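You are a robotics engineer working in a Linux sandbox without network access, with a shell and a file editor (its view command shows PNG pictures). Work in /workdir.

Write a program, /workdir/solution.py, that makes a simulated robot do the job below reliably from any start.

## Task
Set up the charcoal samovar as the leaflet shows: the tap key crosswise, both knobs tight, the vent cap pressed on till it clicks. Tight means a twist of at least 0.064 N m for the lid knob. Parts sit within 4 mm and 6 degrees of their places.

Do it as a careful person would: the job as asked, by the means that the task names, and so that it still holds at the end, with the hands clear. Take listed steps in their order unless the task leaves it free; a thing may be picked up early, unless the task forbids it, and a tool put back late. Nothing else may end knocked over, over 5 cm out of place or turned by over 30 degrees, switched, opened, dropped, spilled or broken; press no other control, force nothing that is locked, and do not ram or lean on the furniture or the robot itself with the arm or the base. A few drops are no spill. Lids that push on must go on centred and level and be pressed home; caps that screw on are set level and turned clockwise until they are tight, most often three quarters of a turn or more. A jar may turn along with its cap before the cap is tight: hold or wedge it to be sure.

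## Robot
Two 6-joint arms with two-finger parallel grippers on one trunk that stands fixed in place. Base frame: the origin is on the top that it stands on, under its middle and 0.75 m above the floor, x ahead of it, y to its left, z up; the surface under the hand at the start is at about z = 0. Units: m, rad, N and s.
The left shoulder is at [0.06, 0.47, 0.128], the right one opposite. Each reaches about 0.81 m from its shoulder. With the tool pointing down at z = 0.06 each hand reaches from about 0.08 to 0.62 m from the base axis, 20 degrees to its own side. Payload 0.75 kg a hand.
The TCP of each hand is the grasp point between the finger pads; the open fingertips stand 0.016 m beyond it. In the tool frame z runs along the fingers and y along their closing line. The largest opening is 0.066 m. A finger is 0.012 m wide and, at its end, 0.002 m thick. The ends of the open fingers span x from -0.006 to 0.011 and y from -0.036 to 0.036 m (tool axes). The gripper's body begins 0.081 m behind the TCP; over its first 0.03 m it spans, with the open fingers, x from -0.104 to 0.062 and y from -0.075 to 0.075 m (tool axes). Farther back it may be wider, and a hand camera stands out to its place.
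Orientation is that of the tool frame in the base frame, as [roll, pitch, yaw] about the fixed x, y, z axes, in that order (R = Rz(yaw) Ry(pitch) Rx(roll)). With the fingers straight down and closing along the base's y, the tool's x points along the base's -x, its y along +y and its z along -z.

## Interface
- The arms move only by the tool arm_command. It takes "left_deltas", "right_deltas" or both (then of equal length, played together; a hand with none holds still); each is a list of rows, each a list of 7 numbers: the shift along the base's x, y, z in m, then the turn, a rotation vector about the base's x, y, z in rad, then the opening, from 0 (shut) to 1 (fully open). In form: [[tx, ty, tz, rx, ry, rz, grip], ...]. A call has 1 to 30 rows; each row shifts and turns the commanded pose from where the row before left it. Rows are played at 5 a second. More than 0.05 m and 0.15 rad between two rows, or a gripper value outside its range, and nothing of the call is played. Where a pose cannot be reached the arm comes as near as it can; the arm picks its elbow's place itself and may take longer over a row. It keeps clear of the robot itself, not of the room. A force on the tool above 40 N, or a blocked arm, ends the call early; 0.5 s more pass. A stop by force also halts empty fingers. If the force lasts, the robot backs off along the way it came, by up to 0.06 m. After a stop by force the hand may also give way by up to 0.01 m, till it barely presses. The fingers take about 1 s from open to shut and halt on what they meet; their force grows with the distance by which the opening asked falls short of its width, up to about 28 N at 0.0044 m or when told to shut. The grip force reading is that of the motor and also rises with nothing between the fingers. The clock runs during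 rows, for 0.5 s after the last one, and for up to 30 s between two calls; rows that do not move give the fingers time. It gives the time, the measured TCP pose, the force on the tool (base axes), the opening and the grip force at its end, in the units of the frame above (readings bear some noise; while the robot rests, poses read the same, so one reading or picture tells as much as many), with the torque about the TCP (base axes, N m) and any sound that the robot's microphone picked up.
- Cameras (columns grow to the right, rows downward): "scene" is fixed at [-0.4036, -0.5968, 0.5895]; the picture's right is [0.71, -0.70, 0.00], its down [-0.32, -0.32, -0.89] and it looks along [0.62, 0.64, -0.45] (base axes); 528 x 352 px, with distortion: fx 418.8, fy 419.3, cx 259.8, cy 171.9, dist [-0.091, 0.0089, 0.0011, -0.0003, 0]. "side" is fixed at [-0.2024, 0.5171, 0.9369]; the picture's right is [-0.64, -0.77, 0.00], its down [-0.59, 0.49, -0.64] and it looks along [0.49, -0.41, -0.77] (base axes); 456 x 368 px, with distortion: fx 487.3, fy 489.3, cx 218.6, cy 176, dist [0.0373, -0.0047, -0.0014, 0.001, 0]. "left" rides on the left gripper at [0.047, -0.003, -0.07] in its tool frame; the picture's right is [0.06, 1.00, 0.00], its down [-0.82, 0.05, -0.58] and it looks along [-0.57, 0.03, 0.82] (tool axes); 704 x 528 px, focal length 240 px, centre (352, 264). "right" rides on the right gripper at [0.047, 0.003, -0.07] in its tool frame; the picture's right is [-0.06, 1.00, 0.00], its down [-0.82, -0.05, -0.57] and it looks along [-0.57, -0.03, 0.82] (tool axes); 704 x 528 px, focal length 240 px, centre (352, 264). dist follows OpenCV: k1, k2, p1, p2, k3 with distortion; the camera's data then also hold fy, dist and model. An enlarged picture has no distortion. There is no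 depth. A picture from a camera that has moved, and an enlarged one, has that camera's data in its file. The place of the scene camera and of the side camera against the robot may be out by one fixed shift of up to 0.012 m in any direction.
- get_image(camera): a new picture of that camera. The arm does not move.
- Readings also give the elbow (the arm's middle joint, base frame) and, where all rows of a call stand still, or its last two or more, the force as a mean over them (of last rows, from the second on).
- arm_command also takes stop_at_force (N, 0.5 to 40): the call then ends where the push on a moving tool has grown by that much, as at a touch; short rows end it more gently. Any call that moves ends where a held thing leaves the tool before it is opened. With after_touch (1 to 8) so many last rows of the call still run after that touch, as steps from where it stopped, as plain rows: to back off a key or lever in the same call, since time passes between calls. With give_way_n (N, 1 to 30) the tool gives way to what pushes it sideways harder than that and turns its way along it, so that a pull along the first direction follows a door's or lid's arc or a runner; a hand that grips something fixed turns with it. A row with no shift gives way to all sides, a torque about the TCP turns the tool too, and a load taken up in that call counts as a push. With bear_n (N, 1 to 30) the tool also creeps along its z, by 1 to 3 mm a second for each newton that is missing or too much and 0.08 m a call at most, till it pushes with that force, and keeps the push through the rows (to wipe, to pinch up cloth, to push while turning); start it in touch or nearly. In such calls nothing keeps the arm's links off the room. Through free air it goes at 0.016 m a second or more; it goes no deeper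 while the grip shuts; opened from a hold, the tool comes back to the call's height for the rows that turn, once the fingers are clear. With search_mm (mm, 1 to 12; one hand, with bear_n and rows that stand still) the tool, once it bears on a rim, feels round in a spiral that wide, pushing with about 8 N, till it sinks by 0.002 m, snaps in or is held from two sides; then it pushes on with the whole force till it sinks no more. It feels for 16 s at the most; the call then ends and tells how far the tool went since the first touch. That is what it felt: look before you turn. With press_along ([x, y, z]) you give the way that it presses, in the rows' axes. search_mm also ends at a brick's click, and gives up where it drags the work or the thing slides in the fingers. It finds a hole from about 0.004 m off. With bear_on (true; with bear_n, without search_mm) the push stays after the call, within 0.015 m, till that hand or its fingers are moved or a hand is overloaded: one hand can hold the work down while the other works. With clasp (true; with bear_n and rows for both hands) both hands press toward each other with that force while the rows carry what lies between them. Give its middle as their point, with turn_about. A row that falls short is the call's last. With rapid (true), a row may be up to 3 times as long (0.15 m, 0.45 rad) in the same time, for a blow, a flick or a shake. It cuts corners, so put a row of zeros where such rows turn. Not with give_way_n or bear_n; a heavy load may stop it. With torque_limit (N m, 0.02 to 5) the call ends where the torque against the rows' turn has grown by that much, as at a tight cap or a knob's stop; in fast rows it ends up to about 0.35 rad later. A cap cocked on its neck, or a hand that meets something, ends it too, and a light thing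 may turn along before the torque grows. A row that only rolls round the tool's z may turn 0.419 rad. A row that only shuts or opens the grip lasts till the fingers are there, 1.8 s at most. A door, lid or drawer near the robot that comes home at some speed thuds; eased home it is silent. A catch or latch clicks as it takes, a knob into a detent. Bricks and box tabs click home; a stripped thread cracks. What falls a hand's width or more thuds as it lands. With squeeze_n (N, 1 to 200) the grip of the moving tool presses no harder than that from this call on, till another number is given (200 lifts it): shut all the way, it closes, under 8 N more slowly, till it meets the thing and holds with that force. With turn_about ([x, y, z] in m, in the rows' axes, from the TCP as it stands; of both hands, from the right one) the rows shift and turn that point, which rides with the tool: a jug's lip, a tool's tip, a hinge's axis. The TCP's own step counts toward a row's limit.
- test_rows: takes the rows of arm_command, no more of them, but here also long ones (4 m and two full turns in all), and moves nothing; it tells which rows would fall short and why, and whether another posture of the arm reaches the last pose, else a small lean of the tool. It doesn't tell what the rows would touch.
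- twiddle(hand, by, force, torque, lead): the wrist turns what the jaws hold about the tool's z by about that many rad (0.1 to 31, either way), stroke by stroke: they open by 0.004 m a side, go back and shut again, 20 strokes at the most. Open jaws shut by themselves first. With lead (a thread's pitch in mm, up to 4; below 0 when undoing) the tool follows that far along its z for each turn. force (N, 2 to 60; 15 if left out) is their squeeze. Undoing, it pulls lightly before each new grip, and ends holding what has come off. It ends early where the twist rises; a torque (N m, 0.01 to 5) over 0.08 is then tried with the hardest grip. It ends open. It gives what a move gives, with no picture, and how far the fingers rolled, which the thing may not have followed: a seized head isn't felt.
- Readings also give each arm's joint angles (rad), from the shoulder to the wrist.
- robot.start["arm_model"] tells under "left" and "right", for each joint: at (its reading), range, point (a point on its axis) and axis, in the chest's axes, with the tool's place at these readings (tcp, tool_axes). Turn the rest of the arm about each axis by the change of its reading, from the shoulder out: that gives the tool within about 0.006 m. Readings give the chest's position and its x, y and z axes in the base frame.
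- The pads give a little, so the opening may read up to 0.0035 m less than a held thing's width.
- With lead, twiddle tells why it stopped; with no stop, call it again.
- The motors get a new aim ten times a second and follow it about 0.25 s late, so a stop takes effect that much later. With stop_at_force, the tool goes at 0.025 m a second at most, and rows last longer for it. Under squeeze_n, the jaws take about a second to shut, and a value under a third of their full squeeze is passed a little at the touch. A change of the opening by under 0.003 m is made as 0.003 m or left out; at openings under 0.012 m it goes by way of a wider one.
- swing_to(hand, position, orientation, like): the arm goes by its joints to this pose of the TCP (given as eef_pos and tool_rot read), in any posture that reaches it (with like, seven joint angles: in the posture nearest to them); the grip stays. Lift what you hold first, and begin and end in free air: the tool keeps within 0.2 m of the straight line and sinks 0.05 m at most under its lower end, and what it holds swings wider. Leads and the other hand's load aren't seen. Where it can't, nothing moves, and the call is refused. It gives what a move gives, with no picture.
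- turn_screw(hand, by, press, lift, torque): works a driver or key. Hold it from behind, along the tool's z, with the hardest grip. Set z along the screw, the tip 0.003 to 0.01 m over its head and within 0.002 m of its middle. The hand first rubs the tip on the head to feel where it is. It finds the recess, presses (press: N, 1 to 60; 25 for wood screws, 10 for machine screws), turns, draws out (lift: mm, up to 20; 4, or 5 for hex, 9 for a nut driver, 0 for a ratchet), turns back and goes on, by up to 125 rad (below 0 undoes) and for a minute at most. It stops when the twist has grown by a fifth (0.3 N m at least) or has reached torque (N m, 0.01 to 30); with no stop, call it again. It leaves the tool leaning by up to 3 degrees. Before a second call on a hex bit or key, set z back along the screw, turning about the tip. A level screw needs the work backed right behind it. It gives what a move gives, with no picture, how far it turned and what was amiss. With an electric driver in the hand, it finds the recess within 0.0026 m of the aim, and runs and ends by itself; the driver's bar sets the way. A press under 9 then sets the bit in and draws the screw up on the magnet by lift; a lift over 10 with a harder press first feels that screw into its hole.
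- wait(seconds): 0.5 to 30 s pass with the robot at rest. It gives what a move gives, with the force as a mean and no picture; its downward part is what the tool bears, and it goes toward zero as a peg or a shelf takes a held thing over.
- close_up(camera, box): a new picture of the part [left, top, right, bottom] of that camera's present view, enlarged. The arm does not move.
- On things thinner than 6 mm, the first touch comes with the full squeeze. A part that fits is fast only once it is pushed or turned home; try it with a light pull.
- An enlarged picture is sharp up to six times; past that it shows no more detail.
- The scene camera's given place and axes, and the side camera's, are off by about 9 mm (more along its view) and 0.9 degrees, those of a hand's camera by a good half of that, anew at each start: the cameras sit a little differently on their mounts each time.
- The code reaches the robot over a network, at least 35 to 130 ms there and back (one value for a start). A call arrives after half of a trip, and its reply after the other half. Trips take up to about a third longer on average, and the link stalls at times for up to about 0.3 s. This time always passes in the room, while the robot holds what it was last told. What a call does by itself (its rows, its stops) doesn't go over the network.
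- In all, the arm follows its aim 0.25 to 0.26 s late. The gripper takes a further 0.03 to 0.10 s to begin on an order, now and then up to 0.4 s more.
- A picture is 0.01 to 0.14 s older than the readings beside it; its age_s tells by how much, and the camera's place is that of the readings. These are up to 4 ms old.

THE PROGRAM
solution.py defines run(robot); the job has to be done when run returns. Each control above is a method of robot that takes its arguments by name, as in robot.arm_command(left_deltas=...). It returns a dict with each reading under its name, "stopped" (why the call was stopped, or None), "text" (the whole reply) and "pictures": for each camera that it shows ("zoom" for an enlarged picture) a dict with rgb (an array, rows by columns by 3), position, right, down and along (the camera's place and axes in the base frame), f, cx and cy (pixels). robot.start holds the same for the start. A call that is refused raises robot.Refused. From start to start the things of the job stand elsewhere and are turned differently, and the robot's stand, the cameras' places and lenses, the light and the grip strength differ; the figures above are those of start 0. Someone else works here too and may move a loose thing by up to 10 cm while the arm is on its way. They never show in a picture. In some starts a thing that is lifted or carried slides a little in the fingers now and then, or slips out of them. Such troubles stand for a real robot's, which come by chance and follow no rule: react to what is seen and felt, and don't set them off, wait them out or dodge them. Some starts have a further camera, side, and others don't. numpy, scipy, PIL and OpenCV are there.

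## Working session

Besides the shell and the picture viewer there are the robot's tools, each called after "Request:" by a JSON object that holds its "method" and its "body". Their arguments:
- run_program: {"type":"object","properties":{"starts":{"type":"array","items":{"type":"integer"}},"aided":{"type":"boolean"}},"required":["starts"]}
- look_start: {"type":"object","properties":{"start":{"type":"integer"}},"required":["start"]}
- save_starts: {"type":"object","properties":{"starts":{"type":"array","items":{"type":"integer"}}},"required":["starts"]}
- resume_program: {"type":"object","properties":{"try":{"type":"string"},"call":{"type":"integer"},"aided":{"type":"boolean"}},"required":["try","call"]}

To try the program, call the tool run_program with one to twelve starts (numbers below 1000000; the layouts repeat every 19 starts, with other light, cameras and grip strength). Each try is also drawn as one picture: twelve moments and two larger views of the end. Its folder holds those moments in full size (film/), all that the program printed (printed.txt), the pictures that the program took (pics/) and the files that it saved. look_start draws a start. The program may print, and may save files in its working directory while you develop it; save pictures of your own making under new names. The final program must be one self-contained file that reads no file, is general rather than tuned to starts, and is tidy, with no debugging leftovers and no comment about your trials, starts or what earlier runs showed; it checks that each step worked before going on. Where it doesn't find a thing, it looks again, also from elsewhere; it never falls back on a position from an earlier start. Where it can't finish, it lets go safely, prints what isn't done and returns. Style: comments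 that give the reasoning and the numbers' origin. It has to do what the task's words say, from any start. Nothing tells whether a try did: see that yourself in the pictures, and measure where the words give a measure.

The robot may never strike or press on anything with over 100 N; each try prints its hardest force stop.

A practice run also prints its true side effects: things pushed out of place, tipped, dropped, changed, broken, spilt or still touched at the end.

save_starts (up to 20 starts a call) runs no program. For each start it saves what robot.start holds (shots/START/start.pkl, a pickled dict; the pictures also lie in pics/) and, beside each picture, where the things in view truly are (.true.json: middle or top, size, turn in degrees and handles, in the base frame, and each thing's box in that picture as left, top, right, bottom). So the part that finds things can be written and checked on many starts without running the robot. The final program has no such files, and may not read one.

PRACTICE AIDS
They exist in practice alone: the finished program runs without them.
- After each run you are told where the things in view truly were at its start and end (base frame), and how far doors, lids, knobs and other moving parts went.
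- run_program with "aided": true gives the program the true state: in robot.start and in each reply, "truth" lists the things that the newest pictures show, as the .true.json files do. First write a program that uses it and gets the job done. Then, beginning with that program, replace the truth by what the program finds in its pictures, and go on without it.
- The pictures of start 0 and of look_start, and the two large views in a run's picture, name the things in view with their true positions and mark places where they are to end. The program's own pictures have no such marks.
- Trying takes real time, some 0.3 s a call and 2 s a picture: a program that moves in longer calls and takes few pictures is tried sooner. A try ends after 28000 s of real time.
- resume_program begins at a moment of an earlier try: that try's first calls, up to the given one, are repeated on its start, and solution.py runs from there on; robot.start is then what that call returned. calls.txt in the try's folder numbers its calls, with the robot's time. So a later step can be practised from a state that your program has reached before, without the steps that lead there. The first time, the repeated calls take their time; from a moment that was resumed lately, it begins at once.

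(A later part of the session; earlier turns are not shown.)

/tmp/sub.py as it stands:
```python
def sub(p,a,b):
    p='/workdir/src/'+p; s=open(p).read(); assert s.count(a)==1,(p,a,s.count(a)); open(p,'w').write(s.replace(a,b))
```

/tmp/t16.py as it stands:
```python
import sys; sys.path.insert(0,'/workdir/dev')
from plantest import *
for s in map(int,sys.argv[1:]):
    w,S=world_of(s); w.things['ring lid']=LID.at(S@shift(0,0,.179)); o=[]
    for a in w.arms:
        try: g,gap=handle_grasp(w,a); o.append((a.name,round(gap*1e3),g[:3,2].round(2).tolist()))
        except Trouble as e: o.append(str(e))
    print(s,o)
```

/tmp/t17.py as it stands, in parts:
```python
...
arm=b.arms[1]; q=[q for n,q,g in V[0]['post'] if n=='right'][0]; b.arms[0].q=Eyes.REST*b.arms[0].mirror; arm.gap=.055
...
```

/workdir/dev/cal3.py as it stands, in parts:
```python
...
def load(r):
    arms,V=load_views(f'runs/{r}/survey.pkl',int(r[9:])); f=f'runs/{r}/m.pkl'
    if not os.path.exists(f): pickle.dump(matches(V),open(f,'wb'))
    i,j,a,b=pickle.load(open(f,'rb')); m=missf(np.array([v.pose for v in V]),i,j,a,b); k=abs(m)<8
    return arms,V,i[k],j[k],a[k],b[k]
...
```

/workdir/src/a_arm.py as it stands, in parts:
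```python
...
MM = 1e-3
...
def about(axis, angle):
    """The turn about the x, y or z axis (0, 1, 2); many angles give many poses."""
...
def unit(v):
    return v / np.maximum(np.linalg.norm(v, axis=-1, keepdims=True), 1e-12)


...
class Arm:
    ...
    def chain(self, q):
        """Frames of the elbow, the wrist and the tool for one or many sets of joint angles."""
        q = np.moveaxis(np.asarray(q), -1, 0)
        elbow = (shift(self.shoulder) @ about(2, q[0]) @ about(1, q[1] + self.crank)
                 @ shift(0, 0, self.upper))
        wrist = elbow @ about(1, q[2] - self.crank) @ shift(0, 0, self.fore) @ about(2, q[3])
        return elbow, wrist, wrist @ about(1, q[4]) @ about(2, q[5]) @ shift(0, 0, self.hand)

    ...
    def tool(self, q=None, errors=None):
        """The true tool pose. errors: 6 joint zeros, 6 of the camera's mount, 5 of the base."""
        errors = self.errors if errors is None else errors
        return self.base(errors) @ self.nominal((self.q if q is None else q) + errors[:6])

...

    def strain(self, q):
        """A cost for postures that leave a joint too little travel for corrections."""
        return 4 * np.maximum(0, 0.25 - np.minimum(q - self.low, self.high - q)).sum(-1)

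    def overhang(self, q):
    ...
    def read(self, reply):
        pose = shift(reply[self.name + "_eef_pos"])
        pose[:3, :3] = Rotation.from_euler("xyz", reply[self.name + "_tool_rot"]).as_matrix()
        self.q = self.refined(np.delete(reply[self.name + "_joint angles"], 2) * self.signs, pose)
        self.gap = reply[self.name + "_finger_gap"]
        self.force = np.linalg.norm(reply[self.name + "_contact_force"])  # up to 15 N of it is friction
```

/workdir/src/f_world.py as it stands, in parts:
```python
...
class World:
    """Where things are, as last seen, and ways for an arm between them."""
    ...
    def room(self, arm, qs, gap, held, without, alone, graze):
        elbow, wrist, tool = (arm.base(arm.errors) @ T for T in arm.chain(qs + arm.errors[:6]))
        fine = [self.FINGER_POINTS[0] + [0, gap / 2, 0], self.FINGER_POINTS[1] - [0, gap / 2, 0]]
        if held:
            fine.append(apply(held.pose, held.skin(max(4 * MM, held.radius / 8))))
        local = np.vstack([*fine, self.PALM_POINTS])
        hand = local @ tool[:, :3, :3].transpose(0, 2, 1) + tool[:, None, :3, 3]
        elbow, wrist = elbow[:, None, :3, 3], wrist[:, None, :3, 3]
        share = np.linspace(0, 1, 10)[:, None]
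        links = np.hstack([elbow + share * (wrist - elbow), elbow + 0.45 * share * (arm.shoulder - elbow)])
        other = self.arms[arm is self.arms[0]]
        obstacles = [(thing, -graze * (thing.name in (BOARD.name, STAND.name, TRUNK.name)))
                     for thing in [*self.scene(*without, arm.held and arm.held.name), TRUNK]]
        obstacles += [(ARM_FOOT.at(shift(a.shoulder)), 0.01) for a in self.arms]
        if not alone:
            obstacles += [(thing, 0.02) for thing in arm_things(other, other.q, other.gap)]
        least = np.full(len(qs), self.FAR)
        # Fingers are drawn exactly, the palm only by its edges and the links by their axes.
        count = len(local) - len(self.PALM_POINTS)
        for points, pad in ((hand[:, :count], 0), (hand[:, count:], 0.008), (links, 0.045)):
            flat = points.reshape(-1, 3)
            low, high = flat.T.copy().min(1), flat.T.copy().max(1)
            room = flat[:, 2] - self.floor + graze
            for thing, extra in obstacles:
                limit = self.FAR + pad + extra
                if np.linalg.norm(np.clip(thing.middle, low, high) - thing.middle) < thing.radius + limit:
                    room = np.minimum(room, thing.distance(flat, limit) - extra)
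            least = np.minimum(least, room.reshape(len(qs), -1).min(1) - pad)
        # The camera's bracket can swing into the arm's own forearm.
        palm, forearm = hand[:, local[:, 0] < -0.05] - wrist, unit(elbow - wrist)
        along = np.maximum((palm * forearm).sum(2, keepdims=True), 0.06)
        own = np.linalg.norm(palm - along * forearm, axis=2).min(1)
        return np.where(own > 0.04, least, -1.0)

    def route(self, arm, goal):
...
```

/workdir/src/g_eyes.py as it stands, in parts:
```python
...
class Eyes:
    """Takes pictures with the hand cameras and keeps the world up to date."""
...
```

```bash
cd /workdir; grep -a -h -o -E "would fall short[^|]{0,200}" runs/04*/printed.txt runs/03*/printed.txt | cut -c1-200 | sort | uniq -c | sort -rn | head; cat > /tmp/t18.py <<'EOF'
import sys; sys.path.insert(0,'/workdir/dev')
from devlib import *
st=pickle.load(open('/workdir/shots/0/start.pkl','rb')); arm=Arm('right',st)
print(arm.hand)
P=World.PALM_POINTS; P=P[P[:,0]<-.05]
def fold(qs):
    e,w,t=arm.chain(qs); h=P@t[:,:3,:3].transpose(0,2,1)+t[:,None,:3,3]; w=w[:,None,:3,3]; f=unit(e[:,None,:3,3]-w); p=h-w
    al=np.maximum((p*f).sum(2,keepdims=True),.06); return np.linalg.norm(p-al*f,axis=2).min(1)
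for q4 in (1.6,1.7,1.8,1.9,2.0,2.1,2.2):
    print(q4,fold(np.array([[0,0,1,0,q4,r] for r in (0,1,1.5,2,2.2,2.4,2.6,2.8,3)]))*1e3)
EOF
python3 /tmp/t18.py
```

```text
      1 would fall short: row 2, 3, 4 (row 2: the arm is stretched; short by 0.03 m and 0.0 rad; no clear posture reaches the last pose from here)', 'right hand would fall short': 'row 2, 3, 4 (row 2: the arm
0.19971374514539553
1.6 [138.46 114.17  95.1   75.61  69.02  63.7   60.37  59.14  58.6 ]
1.7 [135.55 110.84  91.26  70.9   63.63  57.31  53.3   48.05  47.02]
1.8 [132.34 107.4   87.45  66.3   57.98  50.57  45.09  36.33  35.  ]
1.9 [128.83 103.87  83.73  61.67  52.26  43.64  36.56  24.75  22.72]
2.0 [125.04 100.26  80.14  57.14  46.71  36.76  28.23  14.67  10.62]
2.1 [120.98  96.63  76.75  52.96  41.65  30.35  20.84   7.65   5.51]
2.2 [116.67  92.99  73.62  49.39  37.54  25.11  13.68   2.64  11.28]
```

```bash
cd /workdir; cat > /tmp/e.py <<'EOF'
exec(open('/tmp/sub.py').read())
sub('a_arm.py','''    def strain(self, q):
        """A cost for postures that leave a joint too little travel for corrections."""
        return 4 * np.maximum(0, 0.25 - np.minimum(q - self.low, self.high - q)).sum(-1)
''','''    def fold(self, q):
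        """How near the gripper's housing, which stands out to one side, swings to the forearm's axis."""
        edge = np.transpose([[-0.11, y, self.hand - 0.138] for y in (-0.027, 0, 0.027)])
        x, y, z = np.moveaxis((about(1, q[..., 4]) @ about(2, q[..., 5]))[..., :3, :3] @ edge, -2, 0)
        return np.sqrt(x ** 2 + y ** 2 + np.maximum(z + 0.06, 0) ** 2).min(-1)

    def strain(self, q):
        """A cost for postures that leave a joint too little travel for corrections."""
        return (4 * np.maximum(0, 0.25 - np.minimum(q - self.low, self.high - q)).sum(-1)
                + 100 * np.maximum(0, 0.055 - self.fold(q)))
''')
sub('f_world.py','''        # The camera's bracket can swing into the arm's own forearm.
        palm, forearm = hand[:, local[:, 0] < -0.05] - wrist, unit(elbow - wrist)
        along = np.maximum((palm * forearm).sum(2, keepdims=True), 0.06)
        own = np.linalg.norm(palm - along * forearm, axis=2).min(1)
        return np.where(own > 0.04, least, -1.0)
''','''        # The hand keeps off its own forearm. If it has drifted nearer than that, it may still leave.
        return np.where(arm.fold(qs) > min(0.04, arm.fold(arm.q) - 2 * MM), least, -1.0)
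''')
sub('f_world.py','''        local = np.vstack([*fine, self.PALM_POINTS])
        hand = local @ tool[:, :3, :3].transpose(0, 2, 1) + tool[:, None, :3, 3]
''','''        hand = np.vstack([*fine, self.PALM_POINTS]) @ tool[:, :3, :3].transpose(0, 2, 1) + tool[:, None, :3, 3]
''')
sub('f_world.py',"count = len(local) - len(self.PALM_POINTS)","count = sum(map(len, fine))")
EOF
python3 /tmp/e.py; python3 /tmp/t17.py | tail -8; cat >> /tmp/t18.py <<'EOF'
for q4 in (1.6,1.9,2.1): print(q4,arm.fold(np.array([[0,0,1,0,q4,r] for r in (0,1,1.5,2,2.2,2.4,2.6,2.8,3)]))*1e3)
print(arm.fold(Eyes.SURVEY)*1e3)
EOF
python3 /tmp/t18.py | tail -4; python3 /tmp/t16.py 0 5 14; (timeout 300 python3 dev/plantest.py 15 16 > /tmp/o1.txt &) ; timeout 300 python3 dev/plantest.py 4 14 5 > /tmp/o2.txt; cat /tmp/o1.txt /tmp/o2.txt
```

```text
palm []
arm []
arm []
[array([ 0.3 , -0.7 ,  1.85, -0.  ,  1.75, -0.  ])]
3.3097504051788245 [0.46 0.33 1.27 0.68 1.59 2.18] 2
3.3794239107740074 [ 0.83 -0.14  1.86  0.13  0.83  1.64] 2
3.2895814868535984 [0.53 0.42 1.12 0.63 1.74 2.53] 2
3.2721735956187894 [ 1.17  0.21  1.29 -0.48  1.63  2.34] 2
1.6 [180.24 156.29 133.13 106.95  94.    80.09  67.47  59.5   59.46]
1.9 [172.06 148.37 125.17  95.68  79.12  60.41  40.94  24.75  24.66]
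2.1 [164.82 142.48 120.48  90.55  73.67  54.48  33.6   11.97  11.78]
[140.27 137.5  103.13 117.3  116.14 147.52 177.61 168.   120.54 126.75 135.51 128.39 112.29 143.23]
0 [('left', 46, [-0.0, -0.97, -0.26]), ('right', 46, [-0.0, 0.97, -0.26])]
5 [('left', 46, [-0.0, -0.97, -0.26]), ('right', 46, [-0.0, 0.97, -0.26])]
14 [('left', 46, [-0.0, -0.97, -0.26]), ('right', 46, [-0.0, 0.97, -0.26])]

 15 ap key l0/1.6 w6 1s; ng lid l10/3.3 w56 1s; knob0 l95/4.4 w25 17s; knob1 r80/4.3 w25 8s; nt cap r105/5.0 at [ 179. -129.] t90 w17>l65/4.8 w17 63s; crown l15/4.2 w62 2s; teapot r35/3.6 w54 2s; ot lid r40/3.0 w18 3s; 
 16 ap key l0/1.6 w6 1s; ng lid l20/3.8 w56 1s; knob0 r20/1.5 w25 3s; knob1 r90/5.0 w25 11s; 
 4 ap key l0/1.6 w6 1s; ng lid l25/4.2 w56 1s; knob0 r25/1.6 w25 3s; knob1 r5/1.1 w25 3s; nt cap r55/4.3 w17 8s; crown l30/4.6 w62 1s; teapot r30/3.4 w54 1s; ot lid r35/2.9 w18 1s; 
 14 ap key l0/1.5 w6 2s; ng lid l10/3.3 w56 1s; knob0 l75/3.5 w25 7s; knob1 l105/5.0 at [350. 371.] t103 w25>l70/4.0 w25 21s; nt cap l55/4.4 w17 12s; crown l10/4.1 w62 2s; teapot r50/4.1 w54 2s; ot lid r50/3.3 w18 2s; 
 5 ap key l0/1.6 w6 1s; ng lid l25/4.2 w56 1s; knob0 r45/3.8 w25 5s; knob1 r90/3.8 w25 6s; nt cap l90/9.6 at [344. 256.] t88 w22>l50/4.1 w17 28s; crown l30/4.6 w62 2s; teapot r30/3.4 w54 1s; ot lid r35/2.9 w18 2s; 
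```

```bash
cd /workdir; cat > /tmp/e.py <<'EOF'
exec(open('/tmp/sub.py').read())
sub('a_arm.py','''        edge = np.transpose([[-0.11, y, self.hand - 0.138] for y in (-0.027, 0, 0.027)])
''','''        back = np.transpose([*itertools.product((-0.055, -0.08, -0.11), (-0.027, 0, 0.027), [self.hand - 0.138])])
''')
sub('a_arm.py',"[..., :3, :3] @ edge, -2, 0)","[..., :3, :3] @ back, -2, 0)")
EOF
python3 /tmp/e.py; python3 /tmp/t17.py | tail -5; python3 /tmp/t18.py | tail -4; cat /tmp/o1.txt; pkill -f plantest
```

```text
[array([ 0.3 , -0.7 ,  1.85, -0.  ,  1.75, -0.  ])]
3.3097504051788245 [0.46 0.33 1.27 0.68 1.59 2.18] 2
3.3794239107740074 [ 0.83 -0.14  1.86  0.13  0.83  1.64] 2
3.4812326690795565 [ 1.23  0.49  0.8  -0.7   1.71  1.06] 2
3.2721735956187894 [ 1.17  0.21  1.29 -0.48  1.63  2.34] 2
1.6 [129.67 108.56  90.46  72.5   66.67  62.4   60.13  59.24  59.46]
1.9 [119.52  97.79  78.43  57.95  49.88  43.    36.54  24.75  24.66]
2.1 [111.32  90.27  70.97  48.61  38.58  29.22  21.52  10.74  11.78]
[ 93.77  90.7   61.12  77.79  69.51 102.69 126.54 115.34  82.22  85.52  88.75  79.85  70.29 110.78]

 15 ap key l0/1.6 w6 1s; ng lid l10/3.3 w56 1s; knob0 l95/4.4 w25 17s; knob1 r80/4.3 w25 8s; nt cap r105/5.0 at [ 179. -129.] t90 w17>l65/4.8 w17 63s; crown l15/4.2 w62 2s; teapot r35/3.6 w54 2s; ot lid r40/3.0 w18 3s; 
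 16 ap key l0/1.6 w6 1s; ng lid l20/3.8 w56 1s; knob0 r20/1.5 w25 3s; knob1 r90/5.0 w25 11s; nt cap r80/7.8 w17 16s; crown l25/4.5 w62 2s; teapot r25/3.3 w54 1s; ot lid r30/2.7 w18 2s; 
```

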